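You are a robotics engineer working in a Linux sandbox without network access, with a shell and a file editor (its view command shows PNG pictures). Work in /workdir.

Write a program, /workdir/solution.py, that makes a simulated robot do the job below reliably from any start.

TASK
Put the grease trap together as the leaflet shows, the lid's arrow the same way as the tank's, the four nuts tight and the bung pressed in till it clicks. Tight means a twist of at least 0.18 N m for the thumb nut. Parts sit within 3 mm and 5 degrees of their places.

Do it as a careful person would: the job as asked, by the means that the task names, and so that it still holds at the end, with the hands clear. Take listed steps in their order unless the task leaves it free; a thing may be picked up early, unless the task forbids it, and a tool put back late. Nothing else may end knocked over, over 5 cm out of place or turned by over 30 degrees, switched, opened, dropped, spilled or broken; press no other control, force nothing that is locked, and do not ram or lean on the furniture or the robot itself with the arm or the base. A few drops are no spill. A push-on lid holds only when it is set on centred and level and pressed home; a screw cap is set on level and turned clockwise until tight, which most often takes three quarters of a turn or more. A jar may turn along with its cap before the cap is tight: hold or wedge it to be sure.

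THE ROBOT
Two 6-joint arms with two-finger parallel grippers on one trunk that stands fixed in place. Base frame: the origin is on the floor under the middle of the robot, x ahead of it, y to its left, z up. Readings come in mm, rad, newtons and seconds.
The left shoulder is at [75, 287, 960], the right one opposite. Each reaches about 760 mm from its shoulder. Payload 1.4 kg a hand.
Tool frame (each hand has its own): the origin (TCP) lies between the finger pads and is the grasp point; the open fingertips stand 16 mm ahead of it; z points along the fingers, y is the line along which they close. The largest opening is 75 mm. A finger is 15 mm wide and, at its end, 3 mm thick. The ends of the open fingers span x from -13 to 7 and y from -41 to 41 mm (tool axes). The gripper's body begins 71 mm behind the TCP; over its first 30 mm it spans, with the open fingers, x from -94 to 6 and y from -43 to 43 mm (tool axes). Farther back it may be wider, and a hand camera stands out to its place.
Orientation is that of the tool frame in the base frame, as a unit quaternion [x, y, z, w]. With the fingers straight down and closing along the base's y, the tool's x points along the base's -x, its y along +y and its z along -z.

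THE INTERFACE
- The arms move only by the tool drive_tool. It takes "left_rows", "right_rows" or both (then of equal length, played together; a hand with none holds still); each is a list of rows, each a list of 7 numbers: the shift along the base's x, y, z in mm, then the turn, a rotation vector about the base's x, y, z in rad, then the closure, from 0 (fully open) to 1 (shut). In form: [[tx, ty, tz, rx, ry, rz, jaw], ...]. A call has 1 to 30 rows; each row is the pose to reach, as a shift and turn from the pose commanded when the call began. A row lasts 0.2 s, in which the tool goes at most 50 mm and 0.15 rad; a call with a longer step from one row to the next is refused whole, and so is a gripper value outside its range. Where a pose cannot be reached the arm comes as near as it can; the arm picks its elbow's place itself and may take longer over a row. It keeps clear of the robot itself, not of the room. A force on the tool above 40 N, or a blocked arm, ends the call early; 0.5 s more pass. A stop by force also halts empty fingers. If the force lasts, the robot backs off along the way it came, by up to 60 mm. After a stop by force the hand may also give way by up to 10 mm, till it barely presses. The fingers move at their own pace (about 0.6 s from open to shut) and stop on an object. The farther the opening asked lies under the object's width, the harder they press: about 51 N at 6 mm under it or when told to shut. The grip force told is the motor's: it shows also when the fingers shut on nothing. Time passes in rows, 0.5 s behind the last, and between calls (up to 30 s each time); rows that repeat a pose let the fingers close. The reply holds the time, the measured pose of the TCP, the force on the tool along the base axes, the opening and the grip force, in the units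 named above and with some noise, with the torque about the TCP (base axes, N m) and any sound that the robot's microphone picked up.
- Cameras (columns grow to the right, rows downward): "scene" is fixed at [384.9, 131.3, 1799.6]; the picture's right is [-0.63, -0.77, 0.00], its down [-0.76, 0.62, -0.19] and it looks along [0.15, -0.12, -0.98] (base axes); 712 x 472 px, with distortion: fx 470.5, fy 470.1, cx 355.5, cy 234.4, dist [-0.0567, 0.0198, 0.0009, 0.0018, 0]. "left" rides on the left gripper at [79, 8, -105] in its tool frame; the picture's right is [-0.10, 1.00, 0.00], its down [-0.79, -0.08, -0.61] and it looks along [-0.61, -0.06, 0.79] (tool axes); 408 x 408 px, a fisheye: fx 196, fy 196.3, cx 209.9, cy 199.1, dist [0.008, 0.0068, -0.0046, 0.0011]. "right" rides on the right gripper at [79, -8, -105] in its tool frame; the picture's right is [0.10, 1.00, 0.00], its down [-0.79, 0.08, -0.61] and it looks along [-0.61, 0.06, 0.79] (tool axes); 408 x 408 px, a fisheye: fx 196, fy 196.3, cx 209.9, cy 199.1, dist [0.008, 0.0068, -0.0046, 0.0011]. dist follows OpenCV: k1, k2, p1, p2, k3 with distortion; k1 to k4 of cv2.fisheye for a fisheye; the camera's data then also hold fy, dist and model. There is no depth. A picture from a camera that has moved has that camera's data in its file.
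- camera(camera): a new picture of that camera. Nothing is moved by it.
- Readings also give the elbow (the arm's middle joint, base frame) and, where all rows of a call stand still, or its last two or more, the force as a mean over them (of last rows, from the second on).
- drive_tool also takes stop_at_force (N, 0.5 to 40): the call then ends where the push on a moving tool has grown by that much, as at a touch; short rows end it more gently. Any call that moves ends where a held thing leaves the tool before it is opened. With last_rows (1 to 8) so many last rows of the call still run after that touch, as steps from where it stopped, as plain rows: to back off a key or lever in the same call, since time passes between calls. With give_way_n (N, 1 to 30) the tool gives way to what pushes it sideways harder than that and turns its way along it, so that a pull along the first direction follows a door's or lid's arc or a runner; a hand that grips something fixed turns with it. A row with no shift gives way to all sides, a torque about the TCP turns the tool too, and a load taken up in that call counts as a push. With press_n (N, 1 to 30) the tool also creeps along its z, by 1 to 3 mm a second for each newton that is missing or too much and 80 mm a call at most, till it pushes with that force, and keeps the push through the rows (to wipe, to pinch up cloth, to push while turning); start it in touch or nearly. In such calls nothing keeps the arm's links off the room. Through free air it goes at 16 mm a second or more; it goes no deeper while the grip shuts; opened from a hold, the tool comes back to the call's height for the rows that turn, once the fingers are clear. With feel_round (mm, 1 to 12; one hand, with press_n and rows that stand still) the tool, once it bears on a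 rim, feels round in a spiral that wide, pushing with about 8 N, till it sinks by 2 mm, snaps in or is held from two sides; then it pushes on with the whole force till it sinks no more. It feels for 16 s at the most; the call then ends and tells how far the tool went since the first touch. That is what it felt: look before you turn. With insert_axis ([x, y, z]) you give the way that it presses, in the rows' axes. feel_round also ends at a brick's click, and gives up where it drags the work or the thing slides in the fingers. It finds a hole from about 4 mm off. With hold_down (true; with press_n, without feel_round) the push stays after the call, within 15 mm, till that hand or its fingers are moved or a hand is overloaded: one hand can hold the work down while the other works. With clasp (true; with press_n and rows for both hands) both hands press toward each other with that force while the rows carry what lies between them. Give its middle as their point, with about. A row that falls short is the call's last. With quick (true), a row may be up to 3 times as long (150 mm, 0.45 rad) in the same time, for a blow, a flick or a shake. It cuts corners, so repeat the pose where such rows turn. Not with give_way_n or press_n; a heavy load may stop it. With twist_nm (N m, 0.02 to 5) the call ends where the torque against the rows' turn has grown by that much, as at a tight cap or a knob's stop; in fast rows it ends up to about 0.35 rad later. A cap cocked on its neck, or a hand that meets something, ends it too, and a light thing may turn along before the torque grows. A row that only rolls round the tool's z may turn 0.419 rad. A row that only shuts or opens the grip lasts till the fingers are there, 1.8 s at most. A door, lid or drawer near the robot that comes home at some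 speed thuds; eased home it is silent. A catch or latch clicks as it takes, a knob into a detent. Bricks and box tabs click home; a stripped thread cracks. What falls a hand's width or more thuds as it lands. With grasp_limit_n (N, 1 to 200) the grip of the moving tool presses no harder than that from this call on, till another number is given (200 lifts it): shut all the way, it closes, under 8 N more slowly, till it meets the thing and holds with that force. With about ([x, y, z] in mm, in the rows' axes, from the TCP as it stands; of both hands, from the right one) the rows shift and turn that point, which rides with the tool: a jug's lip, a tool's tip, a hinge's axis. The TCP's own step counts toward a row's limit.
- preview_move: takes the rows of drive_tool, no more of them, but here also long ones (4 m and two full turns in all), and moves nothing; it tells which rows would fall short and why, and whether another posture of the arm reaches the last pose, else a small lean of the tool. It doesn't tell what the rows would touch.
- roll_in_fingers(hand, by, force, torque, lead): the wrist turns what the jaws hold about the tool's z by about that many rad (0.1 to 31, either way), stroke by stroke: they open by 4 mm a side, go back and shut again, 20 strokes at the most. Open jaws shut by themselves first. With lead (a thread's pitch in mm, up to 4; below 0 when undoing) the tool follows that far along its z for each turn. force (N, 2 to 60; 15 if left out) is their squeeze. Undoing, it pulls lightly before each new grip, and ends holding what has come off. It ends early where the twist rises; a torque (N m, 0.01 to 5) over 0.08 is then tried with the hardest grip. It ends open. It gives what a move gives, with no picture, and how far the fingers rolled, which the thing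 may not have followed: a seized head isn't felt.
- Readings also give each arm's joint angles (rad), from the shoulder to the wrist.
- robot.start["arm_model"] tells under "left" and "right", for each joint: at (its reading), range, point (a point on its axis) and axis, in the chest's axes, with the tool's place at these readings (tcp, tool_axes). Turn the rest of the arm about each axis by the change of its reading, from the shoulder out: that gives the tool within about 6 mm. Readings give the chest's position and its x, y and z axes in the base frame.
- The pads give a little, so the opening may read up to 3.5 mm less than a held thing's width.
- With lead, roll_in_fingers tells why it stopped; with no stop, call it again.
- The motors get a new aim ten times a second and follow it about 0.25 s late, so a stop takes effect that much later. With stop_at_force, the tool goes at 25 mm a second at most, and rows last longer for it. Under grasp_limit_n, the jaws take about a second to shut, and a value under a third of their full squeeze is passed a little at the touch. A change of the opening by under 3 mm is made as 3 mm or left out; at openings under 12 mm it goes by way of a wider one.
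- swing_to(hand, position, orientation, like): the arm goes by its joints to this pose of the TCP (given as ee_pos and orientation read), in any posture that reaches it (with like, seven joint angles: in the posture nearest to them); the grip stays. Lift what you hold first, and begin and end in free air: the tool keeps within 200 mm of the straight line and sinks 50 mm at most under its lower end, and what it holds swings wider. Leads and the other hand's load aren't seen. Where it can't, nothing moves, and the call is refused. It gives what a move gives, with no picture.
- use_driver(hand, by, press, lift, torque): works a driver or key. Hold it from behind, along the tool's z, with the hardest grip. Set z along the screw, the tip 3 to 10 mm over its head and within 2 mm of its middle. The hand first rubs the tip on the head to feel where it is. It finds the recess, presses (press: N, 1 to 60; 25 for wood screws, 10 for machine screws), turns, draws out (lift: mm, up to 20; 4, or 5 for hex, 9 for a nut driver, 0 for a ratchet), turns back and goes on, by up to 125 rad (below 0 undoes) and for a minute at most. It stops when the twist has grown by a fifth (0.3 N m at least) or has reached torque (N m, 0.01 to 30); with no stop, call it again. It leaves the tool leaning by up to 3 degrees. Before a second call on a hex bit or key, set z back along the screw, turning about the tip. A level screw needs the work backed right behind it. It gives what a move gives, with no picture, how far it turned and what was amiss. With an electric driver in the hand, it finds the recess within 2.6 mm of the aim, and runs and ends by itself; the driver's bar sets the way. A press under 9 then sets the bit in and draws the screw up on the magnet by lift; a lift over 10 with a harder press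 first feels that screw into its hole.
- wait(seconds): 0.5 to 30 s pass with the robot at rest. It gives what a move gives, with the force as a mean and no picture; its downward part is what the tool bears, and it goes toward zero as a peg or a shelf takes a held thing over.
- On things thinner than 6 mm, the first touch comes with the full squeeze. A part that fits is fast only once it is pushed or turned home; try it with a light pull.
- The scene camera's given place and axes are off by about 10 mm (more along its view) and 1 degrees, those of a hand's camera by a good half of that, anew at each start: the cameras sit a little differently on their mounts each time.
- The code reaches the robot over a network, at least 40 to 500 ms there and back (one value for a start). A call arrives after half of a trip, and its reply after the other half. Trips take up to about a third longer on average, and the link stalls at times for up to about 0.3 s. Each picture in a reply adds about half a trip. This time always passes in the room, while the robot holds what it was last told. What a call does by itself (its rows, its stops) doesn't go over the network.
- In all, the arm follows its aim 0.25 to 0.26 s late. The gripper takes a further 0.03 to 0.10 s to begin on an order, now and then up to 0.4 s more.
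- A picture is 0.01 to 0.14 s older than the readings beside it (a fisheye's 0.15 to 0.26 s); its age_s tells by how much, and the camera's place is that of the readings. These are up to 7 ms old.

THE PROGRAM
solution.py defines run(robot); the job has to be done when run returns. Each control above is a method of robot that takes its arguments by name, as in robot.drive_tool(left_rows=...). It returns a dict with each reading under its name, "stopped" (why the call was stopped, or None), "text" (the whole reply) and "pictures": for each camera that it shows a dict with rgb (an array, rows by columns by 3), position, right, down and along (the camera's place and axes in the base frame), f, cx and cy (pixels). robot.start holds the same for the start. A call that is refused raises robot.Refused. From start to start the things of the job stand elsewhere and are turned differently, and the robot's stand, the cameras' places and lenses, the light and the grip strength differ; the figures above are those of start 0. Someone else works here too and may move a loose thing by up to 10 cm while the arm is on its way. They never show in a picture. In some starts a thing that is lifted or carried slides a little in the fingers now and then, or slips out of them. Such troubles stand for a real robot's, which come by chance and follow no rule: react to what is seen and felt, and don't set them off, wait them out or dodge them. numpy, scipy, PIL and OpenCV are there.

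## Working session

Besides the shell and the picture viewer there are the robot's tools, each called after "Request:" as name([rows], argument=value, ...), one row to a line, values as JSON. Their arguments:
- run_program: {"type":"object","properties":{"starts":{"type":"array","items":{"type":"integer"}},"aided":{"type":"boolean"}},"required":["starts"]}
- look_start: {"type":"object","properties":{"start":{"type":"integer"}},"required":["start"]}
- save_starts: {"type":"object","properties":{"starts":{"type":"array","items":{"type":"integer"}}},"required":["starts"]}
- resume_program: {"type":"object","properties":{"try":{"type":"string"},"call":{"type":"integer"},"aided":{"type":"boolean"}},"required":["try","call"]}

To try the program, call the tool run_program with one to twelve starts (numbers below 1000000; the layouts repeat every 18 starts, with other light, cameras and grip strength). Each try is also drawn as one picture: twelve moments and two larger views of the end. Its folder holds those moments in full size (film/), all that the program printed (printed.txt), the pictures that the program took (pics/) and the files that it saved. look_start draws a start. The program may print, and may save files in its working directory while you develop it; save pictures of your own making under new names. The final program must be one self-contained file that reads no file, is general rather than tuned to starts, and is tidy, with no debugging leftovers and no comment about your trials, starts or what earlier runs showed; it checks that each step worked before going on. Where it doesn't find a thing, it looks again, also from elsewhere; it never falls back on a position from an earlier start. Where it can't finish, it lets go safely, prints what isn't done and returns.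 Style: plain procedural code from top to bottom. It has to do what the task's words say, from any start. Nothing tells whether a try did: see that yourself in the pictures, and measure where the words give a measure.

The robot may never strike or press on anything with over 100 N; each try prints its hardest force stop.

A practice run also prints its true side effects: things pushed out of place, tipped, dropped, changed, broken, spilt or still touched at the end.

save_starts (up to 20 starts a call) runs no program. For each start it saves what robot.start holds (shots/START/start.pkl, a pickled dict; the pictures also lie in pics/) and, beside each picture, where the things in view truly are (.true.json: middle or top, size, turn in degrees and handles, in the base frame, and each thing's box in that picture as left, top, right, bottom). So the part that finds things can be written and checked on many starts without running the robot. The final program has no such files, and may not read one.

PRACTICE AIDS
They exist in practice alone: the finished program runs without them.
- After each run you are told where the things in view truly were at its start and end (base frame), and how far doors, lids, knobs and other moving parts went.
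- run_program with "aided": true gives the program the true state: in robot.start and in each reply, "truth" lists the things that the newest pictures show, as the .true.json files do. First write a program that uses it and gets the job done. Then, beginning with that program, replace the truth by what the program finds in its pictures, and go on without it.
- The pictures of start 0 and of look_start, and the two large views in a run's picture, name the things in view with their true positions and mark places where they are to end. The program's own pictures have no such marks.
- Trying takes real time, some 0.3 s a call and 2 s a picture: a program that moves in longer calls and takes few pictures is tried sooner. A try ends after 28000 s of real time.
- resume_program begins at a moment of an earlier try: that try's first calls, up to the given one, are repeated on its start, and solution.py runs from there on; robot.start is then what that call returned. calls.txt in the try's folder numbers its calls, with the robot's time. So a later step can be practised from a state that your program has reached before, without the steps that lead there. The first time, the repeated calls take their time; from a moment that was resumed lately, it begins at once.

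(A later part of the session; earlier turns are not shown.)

View /workdir/v/a.png

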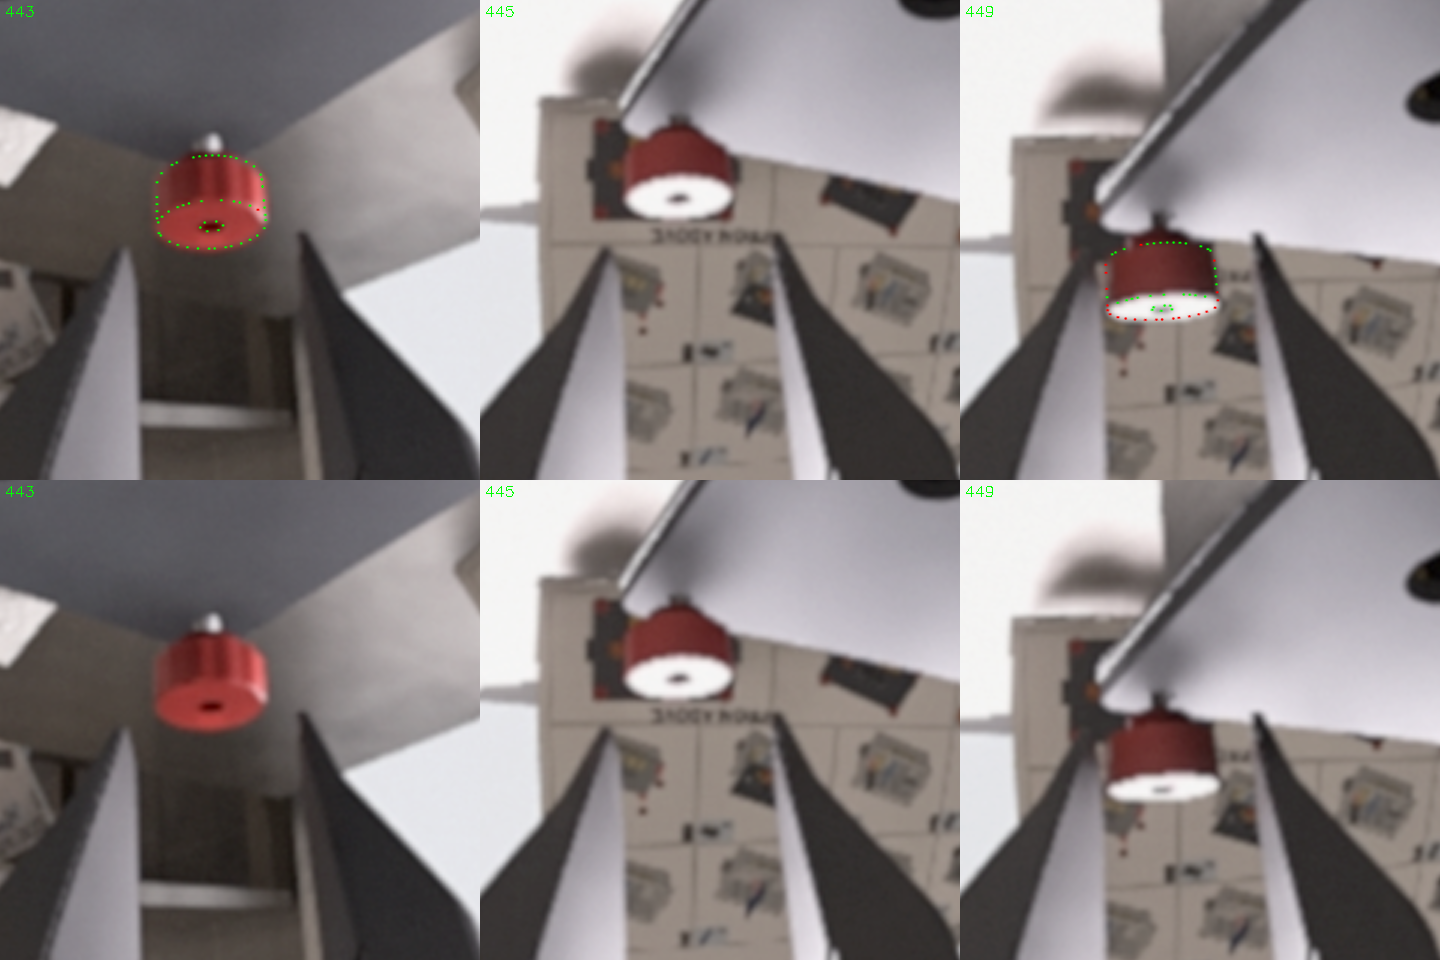

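```bash
cd /workdir && wc -l src/*.py && cat src/i_steps.py
```

```text
   74 src/a_math.py
  103 src/b_shapes.py
  164 src/c_vision.py
  187 src/d_things.py
  234 src/e_filter.py
  216 src/f_motion.py
  189 src/g_survey.py
  347 src/h_grip.py
  410 src/i_steps.py
 1924 total


# ---------------------------------------------------------------- bringing the far studs within reach

def drag_tank(k, goal):
    """Pinches stud k and slides that end of the tank till the stud stands at a point."""
    point, scene = np.array([*STUDS[k], STUD_TOP - 4.5]), obstacles()
    options = []
    for hand in HANDS:
        bearing = heading(apply(inverse(where("tank")), shoulder(hand)) - point) + np.pi
        for tilt in range(15, 41, 5):
            grip = grip_at(point, tilt * DEG, bearing)
            ends = (where("tank") @ grip, pose(goal - apply(where("tank"), point)) @ where("tank") @ grip)
            options.append((min(ease(hand, tool, 30, {}, 30) for tool in ends) - .1 * tilt, hand, grip))
    _, hand, grip = max(options, key=lambda option: option[0])
    close_in(hand, "tank", grip, 30, 22)
    set_jaws(hand, 0, HARDEST)
    log("stud", *rd(hand))  #dev
    if not 2 < S.opening[hand] < 9:
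        raise Trouble("the stud is not in the fingers")
    grip, force = inverse(where("tank")) @ where(hand), 5
    for _ in range(30):
        at = apply(where("tank"), point)
        gap = (goal - at) * (1, 1, 0)
        if np.linalg.norm(gap) < 6 or force > 20 or S.opening[hand] < 2:
            break
        tool, before = pose(8 * unit(gap)) @ where("tank") @ grip, apply(where(hand), PAD)
        drive(hand, pressing(hand, [tool] * 2, [force * unit(gap)] * 2, [at] * 2))
        shift, arm = (apply(where(hand), PAD) - before) * (1, 1, 0), np.cross(UP, at - where("tank")[:3, 3])
        slide = np.linalg.solve(np.eye(3) + np.outer(arm, arm) / 100 ** 2, shift)
        guess = pose(where("tank")[:3, 3] + slide, rot_z(arm @ slide / 100 ** 2) @ where("tank")[:3, :3])
        spread = 1 + .3 * np.linalg.norm(shift)
        put("tank", "board", guess, (spread, spread, .5, .005, .005, spread / 120))
        look(hand, "tank", *{"lid"} & {*riders("tank")}, "board")
        moved = (apply(where("tank"), point) - at) @ unit(gap)
        force += 1.5 if moved < 2 else -1 if moved > 12 else 0
        log("drag", force, shift, moved, gap, *rel("tank", "board"), [truth_of("tank")[k] for k in ("centre", "yaw", "tilt")], *rd(hand))  #dev
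    loosen("tank", (1, 1, 0, 0, 0, .5 * DEG))
    let_go(hand, 30, 30)
    watch(hand, "board")
    if np.linalg.norm((goal - apply(where("tank"), point))[:2]) > 12:
        raise Trouble("the tank does not slide")


def draw_near(k):
    """If no hand can work at far stud k, draws that end of the tank toward the robot."""
    for _ in range(3):
        stud = apply(where("tank"), (*STUDS[k], 0))
        far = min(np.linalg.norm((stud - apply(base_error(hand, S.x), shoulder(hand)))[:2]) for hand in HANDS)
        log("far", k, float(far))  #dev
        if far < 606:
            return
        near = apply(where("tank"), (*STUDS[3 - k], STUD_TOP - 4.5))
        S.drawn_from.setdefault(k, near)
        way = where("tank")[:3, :3] @ unit(np.array([-.3 * np.sign(STUDS[k][0]), -1, 0]))
        drag_tank(3 - k, near + way * ((far - 585) / 1.1 + 4))
    raise Trouble("a far stud stays out of reach")


def push_back(k):
    """Slides the end of the tank that was drawn near back to where it stood."""
    if k in S.drawn_from:
        drag_tank(3 - k, S.drawn_from[k])
        del S.drawn_from[k]


# ---------------------------------------------------------------- the steps of the leaflet

def grip_anew(hand, name):
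    """Stands a plate that has shifted in the fingers on an end of the tank's flange, and grips it afresh."""
    ends = [pose((x, 0, FLANGE_TOP)) for x in (-114, 114)]
    place = max(ends, key=lambda end: reach_margin(hand, where("tank") @ end @ S.grip))
    carry(hand, name, raised(place, 30))
    line_up(hand, name, raised(place, 14), 1.5, .02)
    guide(hand, name, [place])
    poses = line(where(hand), where("tank") @ place @ S.grip, 4)
    drive(hand, pressing(hand, poses, [-3 * UP] * len(poses), [where(name)[:3, 3]] * len(poses)))
    watch(hand, load=False)
    x, y, _ = apply(inverse(where("tank")), apply(where(name), (0, 0, 20)))
    put(name, "tank", where("tank") @ pose((x, y, FLANGE_TOP)), (1, 5, .3, .2 * DEG, 1.5 * DEG, 1 * DEG))
    drive(hand, [wanted_joints(hand, where(hand))] * 4, [1, 1, closure(12), closure(12)])
    tell(name)  #dev
    try:
        get_round(hand, name, S.grip)
    finally:
        grasp(hand, name, S.grip, S.grip)


def fit_plate(name):
    """Sets the plate's near corner into its slot, then the far one, and slides it down."""
    def corner_at(y, z, slant):
        return pose((SLOT_X[name], y, z), rot_x(slant * DEG)) @ pose((0, 60.8, 0))

    goal = pose((SLOT_X[name], 0, TANK_FLOOR))
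    styles = [(grip_at((0, y, PLATE_HEIGHT[name] - depth), tilt * DEG, 90 * DEG), .05 * tilt - .15 * y - .4 * depth)
              for tilt in range(16, 77, 4) for y in (0, -15, -30, -42, -50) for depth in (15, 21)]
    hand = take(name, styles, BOTH_WAYS, goal, 105)
    if S.setbacks in (2, 4) or np.linalg.norm(between(S.grip, inverse(local_pose(name))) * (1, 1, 1, 57, 57, 57)) > 12:
        grip_anew(hand, name)
    carry(hand, name, corner_at(-55, FLANGE_TOP + 28, 8))
    line_up(hand, name, corner_at(-55, FLANGE_TOP + 6, 8), .8, .012)
    guide(hand, name, [corner_at(-55, RIB_TOP, 8)], 4)
    jiggle(hand, name, corner_at(-55, RIB_TOP - 1, 8), (0, -60, 0), 2, 2, rows=14)
    guide(hand, name, [corner_at(-58, RIB_TOP - 6, 8), corner_at(-65, RIB_TOP - 6, 7), corner_at(-65, RIB_TOP - 8, 3.5)], 4)
    jiggle(hand, name, corner_at(-64, RIB_TOP - 8, 3), (0, 60, 0), 1.5, 2, rows=14)
    guide(hand, name, [corner_at(-63, RIB_TOP - 12, 0), corner_at(-61, RIB_TOP - 25, 0)], 4)
    watch(hand, load=False)
    corners = apply(inverse(where("tank") @ goal) @ where(name), [(0, -60, 0), (0, 60, 0)])
    log("in slot", corners.ravel(), *rd(hand))  #dev
    if abs(corners[:, 0]).max() > 3.3 or corners[:, 2].max() > 80:
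        raise Trouble(f"the {name} does not enter its slot")
    short = stop_short(name, tool_for(name, goal), obstacles(name))
    for force in (0, 2, 4, 6):
        poses = line(where(hand), raised(where(hand), short - off(name, goal)[1]), 7)
        drive(hand, pressing(hand, poses, [-force * UP] * len(poses), [apply(tool, PAD) for tool in poses]))
        watch(hand, load=False)
        log("down", short, force, np.array(off(name, goal)), *rd(hand))  #dev
        if off(name, goal)[1] < short + 5:
            break
    else:
        raise Trouble(f"the {name} does not slide down its slot")
    leave_thing(hand, name)
    check_inside(hand, name, goal, (.5, .7, 2 + short / 3, .5 * DEG, .5 * DEG, .4 * DEG))


def fit_strainer(name):
    goal = pose((STRAINER_X, 0, TANK_FLOOR), rot_z(90 * DEG))
    styles = [(grip_at((0, 0, 81), tilt * DEG), .05 * tilt) for tilt in range(0, 56, 5)]
    if S.parent[name] == "tank":
        JAWS[name] = 30, (8, 15), 24, 26
        styles = [(grip_at((0, 0, 83), tilt * DEG, 90 * DEG), .05 * tilt) for tilt in range(0, 56, 5)]
    hand = take(name, styles, BOTH_WAYS, goal, 105)
    carry(hand, name, raised(goal, 122))
    line_up(hand, name, raised(goal, 104), 1, .015)
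    short = stop_short(name, tool_for(name, goal), obstacles(name))
    for height in (55, short):
        guide(hand, name, [raised(goal, height)], 8)
        watch(hand, load=height > short)
        if off(name, goal)[1] > height + 14:
            raise Trouble("the strainer does not go into the tank")
    for _ in range(3):
        settle(hand, tool_for(name, raised(goal, short)), .5, 2, .012, apply(local_pose(name), (0, 0, 30)))
        watch(hand, load=False)
        if miss(hand, tool_for(name, goal), apply(local_pose(name), (0, 0, 30)))[0] < .8:
            break
    log(short, *rd(hand))  #dev
    leave_thing(hand, name)
    check_inside(hand, name, goal, (2, 2, 1.5, .5 * DEG, .5 * DEG, 1 * DEG))


def fit_pipe(name):
    goal = pose((SPIGOT_X, 0, TANK_FLOOR))
    styles = [(grip_at((0, 0, z), tilt * DEG), .05 * tilt + .4 * (z - 60)) for tilt in range(0, 56, 5) for z in (60, 66, 72)]
    hand = take(name, styles, ALL_ROUND, goal, 105)
    carry(hand, name, raised(goal, 120))
    watch(hand)
    guide(hand, name, [raised(goal, 105), raised(goal, 45)], 8)
    line_up(hand, name, raised(goal, 26), .5, .02)
    guide(hand, name, [raised(goal, 12)], 4)
    for k in range(5):
        watch(hand)
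        if off(name, goal)[1] < 16.5:
            break
        jiggle(hand, name, raised(goal, 16), (0, 0, 0), 2, 1.5 + .6 * k, rows=20)
    else:
        raise Trouble("the pipe does not go onto its spigot")
    guide(hand, name, [raised(goal, -3)], 4)
    drive(hand, pressing(hand, [tool_for(name, goal)] * 2, [-4 * UP] * 2, [where(name)[:3, 3]] * 2))
    watch(hand)
    leave_thing(hand, name)
    check_seat(hand, name, goal, level=3.5)


def stud_depths():
    """How far each stud has entered the lid."""
    return STUD_TOP - apply(inverse(where("tank")) @ where("lid"), np.c_[STUDS, np.zeros(4)])[:, 2]


def thread_lid(hand):
    """Works the slanted lid onto one stud, then onto its neighbour, then onto the other two."""
    def slanted(spot, pitch, roll):
        return pose(np.add(spot, STUD_TOP * UP), rot_y(pitch * DEG) @ rot_x(roll * DEG)) @ pose(np.negative(spot))

    stages = [((*STUDS[0], 0), -1.5, -3, 2, 0), ((*STUDS[1], 0), -1.5, -4, 2, .005), ((0, -74, 0), 0, -2.5, 3, .005)]
    place = raised(slanted(*stages[0][:3]), 4)
    move(hand, tool_for("lid", place), 7)
    watch(hand)
    settle(hand, tool_for("lid", place), .8, 2, .012, apply(local_pose("lid"), stages[0][0]))
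    failures = [0, 0, 0]
    while max(failures) < 5:
        depth = stud_depths()
        log("depths", depth, *rel("lid"))  #dev
        if depth.min() > 3.5:
            return
        k = 0 if depth[0] < 3 else 1 if depth[1] < 3 else 2
        spot, pitch, roll, force, turn = stages[k]
        stray = pose(np.r_[RANDOM.normal(0, 1, 2) * min(failures[k], 1), 0])
        jiggle(hand, "lid", stray @ slanted(spot, pitch, roll), spot, force, 2.5 + .4 * failures[k], turn)
        failures[k] += 1
        watch(hand)
    raise Trouble("the lid does not go over the studs")


def fit_lid(name):
    draw_near(0)
    goal = pose((0, 0, FLANGE_TOP))
    styles = [(grip_at((x * np.cos(bearing), 0, 16), tilt * DEG, bearing), .05 * tilt - .2 * x)
              for tilt in range(0, 61, 5) for x in (0, -12, -24) for bearing in BOTH_WAYS]
    hand = take(name, styles, (0,), goal, 30)
    carry(hand, name, pose((0, -65, STUD_TOP + 16)))
    watch(hand)
    move(hand, leaned_into_reach(hand, tool_for(name, pose((0, 0, STUD_TOP + 14)))), 10)
    thread_lid(hand)
    for _ in range(4):
        jiggle(hand, name, goal, (0, 0, 0), 4, 1, rows=10)
        watch(hand)
        log(stud_depths())  #dev
        if stud_depths().min() > 15.5:
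            break
    else:
        raise Trouble("the lid does not come down on the tank")
    leave_thing(hand, name)
    check_seat(hand, name, goal, level=3, height=3)


def stroke_range(hand, name):
    """The tilt and the first and last bearing of the widest clockwise stroke round a nut on its stud."""
    centre, scene = raised(where(name), FLANGE_TOP + LID_THICKNESS - nut_height(name))[:3, 3], obstacles(name)
    bearings = heading(centre - shoulder(hand)) + np.arange(-70, 71, 5) * DEG
    options = [(-999, 0, 0, 0)]
    for tilt in np.arange(10, 46, 5) * DEG:
        first = None
        for bearing in bearings:
            tool = pose(centre) @ grip_at((0, 0, 11.5), tilt, bearing)
            free = min(reach_margin(hand, tool), reach_margin(hand, raised(tool, 20))) > -2 and hand_room(tool, 40, scene) > 2
            first = None if not free else bearing if first is None else first
            if free:
                options.append((bearing - first - .6 * tilt - 6 * max(tilt - 40 * DEG, 0), tilt, bearing, first))
    _, tilt, first, last = max(options)
    log("stroke", tilt / DEG, (first - bearings[14]) / DEG, (last - bearings[14]) / DEG)  #dev
    if first - last < 20 * DEG:
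        raise Trouble(f"the {hand} hand has no room to turn the nut")
    return tilt, first, last


def nut_height(name):
    return (inverse(where("tank")) @ where(name))[2, 3]


def twist(hand, name):
    """The clockwise torque (N m) on the nut, told by how far the wrist's joints trail their commands."""
    share = np.linalg.solve(arm_jacobian(hand, S.q[hand], where(name)[:3, 3] + 12 * UP), (0, 0, 0, 0, 0, -1))
    return (share * trailing(hand) - abs(share) * FRICTION)[3:] @ STIFFNESS[3:]


def screw_down(hand, name):
    """Runs the nut down with light, quick strokes and tightens it with firm, slow ones."""
    def tool_at(bearing):
        return pose(where(name)[:3, 3]) @ grip_at((0, 0, 11.5), tilt, bearing)

    use(hand)
    tilt, first, last = stroke_range(hand, name)
    travel(hand, raised(tool_at(first), 22), 40)
    watch(hand, "lid", name)
    move(hand, tool_at(first), 8)
    turned, firm = 0, False
    while turned < 12 * 2 * np.pi:
        loosen(name, (0, 0, .5, 0, 0, 0))
        if not watch(hand, "lid", name)[name]:
            raise Trouble("the nut is not on its stud")
        settle(hand, tool_at(first), 2, 2, .04, PAD, 2)
        firm = firm or nut_height(name) < FLANGE_TOP + LID_THICKNESS + .4
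        end = max(last, first - 90 * DEG) if firm else last
        poses = [tool_at(b) for b in np.linspace(first, end, int((first - end) / (.1 if firm else .29)) + 2)[1:]]
        commands = pressing(hand, poses, [-2 * UP] * len(poses), [where(name)[:3, 3]] * len(poses))
        drive(hand, [arm_joints(hand, S.aim[hand])[0]] + commands, [1] * (len(poses) + 1),
              quick=True, grasp_limit_n=40 if firm else 10)
        turned += first - end
        torque = twist(hand, name)
        log("turned", turned / 6.283, firm, float(torque), float(nut_height(name)), np.array(miss(hand, tool_at(end))), *rd(hand)[4:])  #dev
        tell(name)  #dev
        if not in_fingers(hand, name):
            raise Trouble("the nut is not in the fingers")
        if firm and torque > .32:
            if nut_height(name) > FLANGE_TOP + LID_THICKNESS + 2.5:
                raise Trouble("the nut binds before it is down")
            return let_go(hand, 40, 30)
        firm = firm or torque > .09 and nut_height(name) < FLANGE_TOP + LID_THICKNESS + 2
        poses = [tool_at(b) for b in np.linspace(end, first, int((first - end) / .33) + 2)]
        drive(hand, [wanted_joints(hand, poses[0])] + commands_along(hand, poses[1:]), [closure(40)] * len(poses), quick=True)
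    raise Trouble("the nut does not get tight")


def fit_nut(k):
    """Sets the handiest free nut on stud k, unless one is there already, and screws it tight."""
    stud = pose((*STUDS[k], STUD_TOP))
    if k < 2:
        draw_near(k)
    if k not in S.nut_on:
        styles = [(grip_above(4, tilt * DEG), .1 * tilt + max(tilt - 40, 0)) for tilt in (0, 10, 20, 25, 30, 35, 40, 45)]
        free = [nut for nut in NUTS if S.parent[nut] in HANDS] or [nut for nut in NUTS if S.parent[nut] == "board"]
        name = max(free, key=lambda nut: len(free) == 1 or choose_grip(nut, styles, ALL_ROUND, raised(stud, -7), 25)[0])
        hand = take(name, styles, ALL_ROUND, raised(stud, -7), 25)
        carry(hand, name, raised(stud, 22))
        line_up(hand, name, raised(stud, 4), .6, .02, "lid")
        for n in range(5):
            jiggle(hand, name, raised(stud, -1), (0, 0, 0), 1.5, 2 + .4 * n, rows=20)
            watch(hand, "lid")
            level, above, _ = off(name, stud)
            log("on stud", float(level), float(above), *rd(hand))  #dev
            if above < -3.5 or level > 5:
                break
        if not -10 < above < -3.5 or level > 3:
            raise Trouble("the nut does not find its stud")
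        S.nut_on[k] = hand, name
        leave_thing(hand, name, 22)
        check_seat(hand, name, stud, level=4)
        checkpoint("nut placed %d" % k)  #dev
    screw_down(*S.nut_on[k])


def fit_bung(name):
    """Works the bung into its hole and presses harder, step by step, till it snaps in."""
    goal = pose((BUNG_HOLE_X, 0, FLANGE_TOP + LID_THICKNESS - 8))
    styles = [(grip_above(12.5, tilt * DEG), .15 * tilt) for tilt in range(0, 41, 5)]
    hand = take(name, styles, ALL_ROUND, goal, 30)
    carry(hand, name, raised(goal, 32))
    line_up(hand, name, raised(goal, 12), .6, .02, "lid")
    for k in range(5):
        jiggle(hand, name, raised(goal, 7), (0, 0, 0), 3.5, 1.5 + .5 * k, rows=20)
        watch(hand, "lid")
        log("in hole", np.array(off(name, goal)), *rd(hand))  #dev
        if off(name, goal)[1] < 6.3:
            break
    else:
        raise Trouble("the bung does not find its hole")
    for force in range(8, 27, 2):
        drive(hand, pressing(hand, [tool_for(name, goal)] * 2, [-force * UP] * 2, [where(name)[:3, 3]] * 2))
        clicked = bool(S.reply.get("heard"))
        watch(hand, "lid")
        log("press", force, np.array(off(name, goal)), *rd(hand))  #dev
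        if clicked or off(name, goal)[2] > 6 * DEG:
            break
    if not clicked and off(name, goal)[1] > 2:
        raise Trouble("the bung does not click in")
    leave_thing(hand, name, 25)
    check_seat(hand, name, goal, level=4)


# ---------------------------------------------------------------- the job

def find_kit(picture):
    """Finds the board; if the arms hide it, they make way and the scene camera looks again."""
    if find_board(picture):
        return
    for hand in HANDS:
        bearing = SIDE[hand] * 1.2
        tool = pose(shoulder(hand) + rot_z(bearing) @ (230, 0, 120), tool_axes(bearing, 0))
        drive(hand, commands_along(hand, line(where(hand), raised(where(hand), 70), 25)))
        drive(hand, commands_along(hand, arc(hand, where(hand), tool, 25)))
        if find_board(snapshot("scene")):
            return
    raise Trouble("the parts board is not to be seen")


def attempt(what, step, argument):
    """Does a step; after trouble it makes things safe and begins the step again."""
    for S.setbacks in range(6):
        try:
            step(argument)
            checkpoint("done " + what)  #dev
            return True
        except Trouble as trouble:
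            print(f"{what}: {trouble}")
            log("TROUBLE", what, trouble)  #dev
            checkpoint("trouble " + what)  #dev
        try:
            recover()
        except Trouble as trouble:
            print(f"{what}: {trouble}")
            log("TROUBLE in recover", what, trouble)  #dev
    return False


def finish():
    """Sets down whatever is still held, where it was taken from, and takes the hand away."""
    hand = S.working
    name = held_by(hand)
    if name:
        place = inverse(where("tank")) @ S.source[name]
        travel(hand, leaned_into_reach(hand, tool_for(name, raised(place, 25))))
        move(hand, leaned_into_reach(hand, tool_for(name, raised(place, -2))), 5)
        put(name, "board", where(name))
        let_go(hand, JAWS[name][0], 50)
    park(hand)


def run(robot):
    steps = [("finding the kit", find_kit, begin(robot)), ("bringing the tank within reach", draw_near, 0),
             *[(name, fit_plate, name) for name in SLOT_X],
             ("strainer", fit_strainer, "strainer"), ("pipe", fit_pipe, "pipe"), ("lid", fit_lid, "lid"),
             ("far left nut", fit_nut, 0), ("sliding the tank's left end back", push_back, 0),
             ("far right nut", fit_nut, 1), ("sliding the tank's right end back", push_back, 1),
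             ("near right nut", fit_nut, 2), ("near left nut", fit_nut, 3), ("bung", fit_bung, "bung")]
    steps = steps[resumed_at(robot, steps):]  #dev
    while steps and attempt(*steps[0]):
        steps.pop(0)
    if S.working:
        attempt("clearing the hands", lambda _: finish(), None)
    print("Not done: " + ", ".join(step[0] for step in steps) if steps else "The grease trap is put together.")
```

```bash
cd /workdir && cat src/h_grip.py
```

```text
# ---------------------------------------------------------------- taking and leaving

ALL_ROUND, BOTH_WAYS = np.arange(0, 360, 15) * DEG, (0, np.pi)
PAD = np.array([2., 0, 10])  # the middle of the pads' ends, in the tool's frame
HARDEST = 200
# For each thing: the opening to take it, the openings that hold it, the opening to leave it, its height above the pads.
JAWS = {"strainer": (72, (48, 60), 63, 26), "pipe": (44, (23, 30), 35, 26), "lid": (34, (12, 18), 34, 30),
        "bung": (36, (13, 19), 30, 25), **{name: (26, (1.2, 4.6), 14, 36) for name in SLOT_X},
        **{nut: (42, (23.5, 30), 42, 25) for nut in NUTS}}


def grip_at(point, tilt, bearing=0.):
    """The tool's pose that has the pads' ends at a point, fingers tilted toward the bearing."""
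    return pose(point, tool_axes(bearing, tilt)) @ pose(-PAD)


def grip_above(height, tilt, bearing=0.):
    """The grip on an upright round thing that keeps the fingertips just above a height."""
    return grip_at((0, 0, height + 4.8 * np.cos(tilt) + 5.4 * np.sin(tilt)), tilt, bearing)


def backed(tool, height):
    """The tool drawn up and back, in the upright plane between its fingers."""
    ahead = unit(np.cross(tool[:3, 1], UP))
    return pose(height * (UP - ahead * np.clip(ahead @ tool[:3, 2], -.5, .5))) @ tool


def hand_room(tool, opening, scene):
    """How near the hand comes to the things of a scene; the parts that its camera cannot watch need more room."""
    fingers = fingers_at(opening)
    unseen = distance(apply(tool, np.vstack([BODY_POINTS, fingers[fingers[:, 0] < -45]])), scene)
    return min(distance(apply(tool, fingers), scene), unseen - 3, unseen / 2.5)


def ease(hand, tool, opening, scene, rise):
    """How well the hand gets to a pose from above; negative if it hardly does."""
    reach = min(reach_margin(hand, tool), reach_margin(hand, raised(tool, rise)) + 3)
    if reach < -10:
        return reach - 100
    room = min(hand_room(M, opening, scene) for M in (tool, backed(tool, 15), backed(tool, 36), raised(tool, 30)))
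    q = true_joints(hand, tool)[0]
    return (.35 * min(reach, 22) + 3 * min(reach - 6, 0) + 4 * min(room - 4, 0) + .15 * min(room, 20)
            - 2 * abs(q[4] - np.pi / 2) - abs(q[5])
            - 15 * sum(np.linalg.norm(between(tool, M) * (1, 1, 1, 60, 60, 60)) < 14 for M in S.blocked))


def opening_for(name):
    return JAWS[name][2 if S.parent[name] == "tank" and name != "lid" else 0]


def stop_short(name, tool, scene):
    """How far above its place a thing must be left to slide on, for the hand to keep clear of the tank."""
    heights = range(0, 40, 2) if name in ("strainer", *SLOT_X) else [0]
    return next((h for h in heights if hand_room(raised(tool, h), JAWS[name][2], scene) > 2), heights[-1])


def leaving_ease(hand, name, tool, scene, rise):
    short = stop_short(name, tool, scene) if reach_margin(hand, tool) > -10 else 0
    return ease(hand, raised(tool, short), JAWS[name][2], scene, rise - short) - .5 * short


def stand(name):
    """The pose of a thing if it stood quite upright."""
    return pose(where(name)[:3, 3], rot_z(heading(where(name)[:3, 0])))


def choose_grip(name, styles, turns, goal, rise):
    """Picks the hand and the style of grip that suit both where the thing is and where it is to go.

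    Gives the score, the hand, and the tool's pose on the thing for taking and for leaving.
    A plate may be taken with the little lean that its rack allows."""
    scene, start, end = obstacles(name), stand(name), where("tank") @ goal
    leans = (0, -2.5, 2.5) if name in SLOT_X and S.parent[name] == "board" else (0,)
    options = []
    for hand in HANDS:
        for style, cost in styles:
            grips = [pose(R=rot_z(turn)) @ style for turn in turns]
            leave, k = max((leaving_ease(hand, name, end @ grip, scene, rise), k) for k, grip in enumerate(grips))
            takes = [(pose(R=rot_y(lean * DEG)) @ grip, 1.5 * abs(lean)) for lean in leans for grip in grips]
            options += [(ease(hand, start @ grip, opening_for(name), scene, 20) - extra + leave - cost, hand, grip, grips[k])
                        for grip, extra in takes]
    plan = max(options, key=lambda option: option[0])
    log("plan", name, float(plan[0]), plan[1], "lean %.1f" % (plan[2][2, 1] / DEG), apply(plan[2], PAD), np.arccos(-plan[3][2, 2]) / DEG, "take reach/room", round(reach_margin(plan[1], start @ plan[2])), round(hand_room(start @ plan[2], opening_for(name), scene), 1), "short", stop_short(name, end @ plan[3], scene), "leave reach/room", [round(reach_margin(plan[1], raised(end @ plan[3], h))) for h in (0, rise)], round(hand_room(end @ plan[3], JAWS[name][2], scene), 1))  #dev
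    return plan


def park(hand):
    bearing = .5 * SIDE[hand]
    travel(hand, pose(shoulder(hand) + rot_z(bearing) @ (250, 0, 60), tool_axes(bearing, 0)))


def use(hand):
    """Takes the other hand out of the way and lets this one get its bearings."""
    other = HANDS[hand == "left"]
    if S.working != hand and (S.working or np.linalg.norm((where(other)[:3, 3] - where("tank")[:3, 3])[:2]) < 520):
        park(other)
    S.working = hand
    if hand not in S.oriented:
        for k, spot in enumerate([(-40 * SIDE[hand], -130, 290), (40, -60, 240)]):
            spot = apply(where("tank"), spot)
            tool = pose(spot, tool_axes(heading(spot - shoulder(hand)) - .5 * k * SIDE[hand], 25 * DEG))
            travel(hand, leaned_into_reach(hand, tool), FULL_OPENING)
            picture = snapshot(hand)
            see_kit(picture)
            for name in S.parent:
                see(picture, name, least=.62)
            see_fingers(picture)
            find(picture, "tank")
        S.oriented.append(hand)


def in_fingers(hand, name):
    return S.jaw[hand] > .99 and JAWS[name][1][0] < S.opening[hand] < JAWS[name][1][1]


def see_load(picture):
    """Checks that the carried thing lies in the fingers as before, and notes it if it has slid or swung."""
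    name, before = held_by(picture["camera"]), S.cov.copy()
    still, pads = try_fit(picture, name)[0], inverse(local_pose(name)) @ pose(PAD)
    lever, shift = np.hypot(*pads[:2, 3]), .7 if name in SLOT_X else 2
    loosen(name, (shift, .1, shift, .1 * DEG, (2.5 + lever / 15) * DEG, .1 * DEG), pads)
    loosen(name, (0, 0, min(7, SHAPES[name]["edges"][:, 2].max() / 5) / (1 + lever / 7), 0, 0, 0))
    slid, seen, H = try_fit(picture, name)
    log("  load", name, *["(%d %.2f %.1f %s)" % (f["count"], f["match"], f["score"], between(seen, f["pose"]) * (1, 1, 1, 57, 57, 57)) for f in (still, slid) if f])  #dev
    gain = slid["score"] - (still["score"] if still else 0) if slid and slid["match"] > .6 else 0
    if gain > 1.5 and np.linalg.norm(between(seen, slid["pose"]) * (1, 1, 1, 60, 60, 60)) > 1.5 + (name in SLOT_X):
        log("  SLID")  #dev
        absorb(picture["camera"], name, slid, seen, H)
    else:
        S.cov = before


def watch(hand, *names, load=True):
    """Looks at the tank, which a touch may have shifted, at the named things, and at what the hand carries."""
    loosen("tank", (.4, .4, 0, 0, 0, .1 * DEG))
    found = look(hand, "tank", *names)
    name = held_by(hand)
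    if name and not in_fingers(hand, name):
        raise Trouble(f"the {name} has left the fingers")
    if name and load:
        see_load(S.picture)
    tell(name) if name else 0  #dev
    return found


def confirm(hand, name):
    """Makes sure that a thing is where it is thought to be, before the hand closes in on it."""
    picture = snapshot(hand)
    see_kit(picture)
    if name != "tank":
        see(picture, "tank", least=GOOD_MATCH)
    before = where(name)
    if name == "tank" and S.parent["lid"] == "tank" and see(picture, "lid", least=GOOD_MATCH):
        see(picture, "tank")
    elif not find(picture, name):
        seek(hand, name)
        raise Trouble(f"the {name} was not where it was thought to be")
    if np.linalg.norm(between(before, where(name)) * (1, 1, 1, 0, 0, 60 * (name not in ROUND))) > 20:
        raise Trouble(f"the {name} has moved")


def close_in(hand, name, grip, opening, hover):
    """Brings the open fingers round a thing, to a tool pose given in its frame."""
    use(hand)
    loosen(name, (1, 1, 0, 0, 2 * DEG * (name in SLOT_X), .5 * DEG))
    travel(hand, leaned_into_reach(hand, raised(backed(stand(name) @ grip, hover), 30)), opening)
    confirm(hand, name)
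    move(hand, backed(stand(name) @ grip, hover), 10)
    confirm(hand, name)
    settle(hand, backed(stand(name) @ grip, hover), 1.5, 4)
    tell(name) if name != "tank" else 0  #dev
    move(hand, stand(name) @ grip, 8)
    get_round(hand, name, grip)


def get_round(hand, name, grip):
    """Corrects by sight the pose of the open fingers round a thing."""
    for _ in range(3):
        look(hand, "board", *sorted({"tank", name}, key=lambda other: other == name))
        log("closing in", between(stand(name) @ grip, where(hand)) * (1, 1, 1, 57, 57, 57), *rd(hand))  #dev
        if (np.array(miss(hand, stand(name) @ grip, PAD)) < (1.2, 1.8, .018)).all():
            break
        settle(hand, stand(name) @ grip, 1, 1.5, .015, PAD)
    log("closed in", between(stand(name) @ grip, where(hand)) * (1, 1, 1, 57, 57, 57))  #dev
    if max(miss(hand, stand(name) @ grip, PAD)) > 6:
        S.blocked.append(stand(name) @ grip)
        raise Trouble(f"the fingers do not get round the {name}")


def lift_out(hand, name):
    """Lifts the thing just gripped straight up, pulling a little harder while it sticks."""
    start, foot = where(hand), where(name)[2, 3]
    for pull in (0, 1.5, 3, 5):
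        poses = line(where(hand), raised(start, 26), 5)
        drive(hand, pressing(hand, poses, [pull * UP] * len(poses), [where(name)[:3, 3]] * len(poses)))
        log("lifted", float(pull), where(name)[2, 3] - foot, between(raised(start, 26), where(hand)) * (1, 1, 1, 57, 57, 57), *rd(hand))  #dev
        if where(name)[2, 3] > foot + 20:
            return True
    return False


def grasp(hand, name, grip, leave):
    """Shuts the fingers on a thing, notes how it lies between them and lifts it a little."""
    lies, support, place = inverse(where(hand)) @ stand(name) @ grip, S.parent[name], where(name)
    set_jaws(hand, 0, HARDEST)
    log("shut", *rd(hand))  #dev
    if not in_fingers(hand, name):
        raise Trouble(f"the {name} is not in the fingers")
    if support == "board":
        S.source[name] = place
    lies = pose(lies[:3, 3] * (1, 0, 1), rot_y(turn_vector(lies[:3, :3])[1]))
    put(name, hand, where(hand) @ lies @ inverse(leave), np.zeros(6))
    loosen(name, (.7, .3, .7, .5 * DEG, .7 * DEG, .5 * DEG), leave @ pose(PAD))
    S.grip = leave
    if not lift_out(hand, name) or not in_fingers(hand, name):
        put(name, support, place)
        raise Trouble(f"the {name} does not come up")


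def take(name, styles, turns, goal, rise):
    """Picks a thing up, unless it is held already, and tells with which hand."""
    if S.parent[name] in HANDS:
        return S.parent[name]
    score, hand, grip, leave = choose_grip(name, styles, turns, goal, rise)
    if hand not in S.oriented:
        use(hand)
        score, hand, grip, leave = choose_grip(name, styles, turns, goal, rise)
    if score < -100:
        raise Trouble(f"no hand reaches both the {name} and its place")
    close_in(hand, name, grip, opening_for(name), JAWS[name][3])
    checkpoint("round " + name)  #dev
    grasp(hand, name, grip, leave)
    move(hand, leaned_into_reach(hand, backed(where(hand), 12)), 7)
    look(hand, "board", name)
    see_load(S.picture)
    tell(name)  #dev
    checkpoint("took " + name)  #dev
    return hand


def tool_for(name, place):
    """The tool's pose that has the carried thing at a place in the tank's frame."""
    return where("tank") @ place @ inverse(local_pose(name))


def off(name, place):
    """How far a thing is from a place in the tank's frame: level, in height, and in tilt."""
    gap = between(where("tank") @ place, where(name))
    return np.hypot(gap[0], gap[1]), gap[2], np.hypot(gap[3], gap[4])


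def carry(hand, name, place):
    """Carries the thing to a place in the tank's frame and makes sure that the tank is still there."""
    travel(hand, leaned_into_reach(hand, tool_for(name, place)))
    confirm(hand, "tank")


def line_up(hand, name, place, level, angle, *names):
    """Lowers the carried thing to a place and corrects it by sight."""
    watch(hand, *names)
    guide(hand, name, [place], 7)
    for _ in range(4):
        watch(hand, *names)
        aim, point = tool_for(name, place), local_pose(name)[:3, 3]
        if (np.array(miss(hand, aim, point)) <= (1.2 * level, 3.5, 1.2 * angle)).all():
            break
        settle(hand, aim, level, 3, angle, point)


def guide(hand, name, places, step=5):
    """Leads the carried thing through places in the tank's frame."""
    poses = [where(hand)]
    for place in places:
        poses += line(poses[-1], tool_for(name, place), step)
    drive(hand, commands_along(hand, poses[1:]))


def pressing(hand, poses, forces, spots):
    """Joint commands that follow the poses and push at a spot of each with a force (N)."""
    return [q + arm_jacobian(hand, q, spot)[:3].T @ force / 1000 / STIFFNESS
            for q, force, spot in zip(commands_along(hand, poses), forces, spots)]


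def jiggle(hand, name, place, spot, force, size, turn=0., rows=28):
    """Presses a spot of the carried thing down and rubs it to and fro about its place, to find a hole or a slot."""
    tool, at = tool_for(name, place), apply(where("tank") @ place, spot)
    t = np.arange(1, rows + 1)
    fade = np.minimum(1, (rows - t) / 3)
    angle = heading(where("tank")[:3, 0]) + (RANDOM.uniform(0, 7) + .27 * t) * (name not in SLOT_X)
    shifts = np.c_[np.cos(angle), np.sin(angle), 0 * t] * (size * fade * np.sin(t * np.pi / 4))[:, None]
    poses = [pose(at + shift, rot_z(yaw)) @ pose(-at) @ tool for shift, yaw in zip(shifts, turn * fade * np.sin(.6 * t))]
    ways = unit(np.diff(shifts, axis=0, prepend=0))
    drive(hand, pressing(hand, poses, force * (.3 * ways - UP), at + shifts))


def let_go(hand, opening, rise):
    """Eases off whatever push there is, opens the fingers and draws the hand up."""
    tool = where(hand)
    drive(hand, [wanted_joints(hand, tool)] * 3, [S.jaw[hand], closure(opening), closure(opening)])
    move(hand, leaned_into_reach(hand, raised(tool, rise)), 7)


def leave_thing(hand, name, rise=35):
    """Lets go of the thing in or on the tank."""
    put(name, "tank", where(name), (.8, .8, 1.2, .7 * DEG, .7 * DEG, .7 * DEG))
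    let_go(hand, JAWS[name][2], rise)


def seated(hand, name, goal, level=2.5, height=4.5):
    """Looks whether a thing that was let go sits in its place."""
    found = watch(hand, *(["lid"] if S.parent["lid"] == "tank" and name != "lid" else []), name)[name]
    tell(name)  #dev
    log("left", found, np.array(off(name, goal)) * (1, 1, 57))  #dev
    return found is not False and (np.array(off(name, goal)) < (level, height, 4 * DEG)).all()


def check_seat(hand, name, goal, **tolerance):
    if not seated(hand, name, goal, **tolerance):
        raise Trouble(f"the {name} does not sit in its place")


def check_inside(hand, name, goal, sigma):
    """Looks into the tank from one side of a thing and, if that leaves doubt, from the other."""
    for shift in (-30, 100):
        put(name, "tank", where("tank") @ goal, sigma)
        spot = apply(where("tank"), (goal[0, 3] + shift * SIDE[hand], -30, 200))
        travel(hand, leaned_into_reach(hand, pose(spot, tool_axes(heading(spot - shoulder(hand)), 20 * DEG))))
        if seated(hand, name, goal):
            return
    raise Trouble(f"the {name} does not sit in its place")


def recover():
    """Brings the working hand into a safe state after a step went wrong."""
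    hand = S.working
    name = held_by(hand)
    if name and not in_fingers(hand, name):
        last = where(name)
        put(name, "board", pose((*last[:2, 3], ground(last[:3, 3])), rot_z(heading(last[:3, 0]))))
        let_go(hand, max(JAWS[name][2], 20), 50)
        seek(hand, name)
    elif name:
        move(hand, leaned_into_reach(hand, raised(where(hand), 20)), 7)
    elif hand:
        let_go(hand, S.opening[hand] + 12 * (S.jaw[hand] > .99), 50)
```

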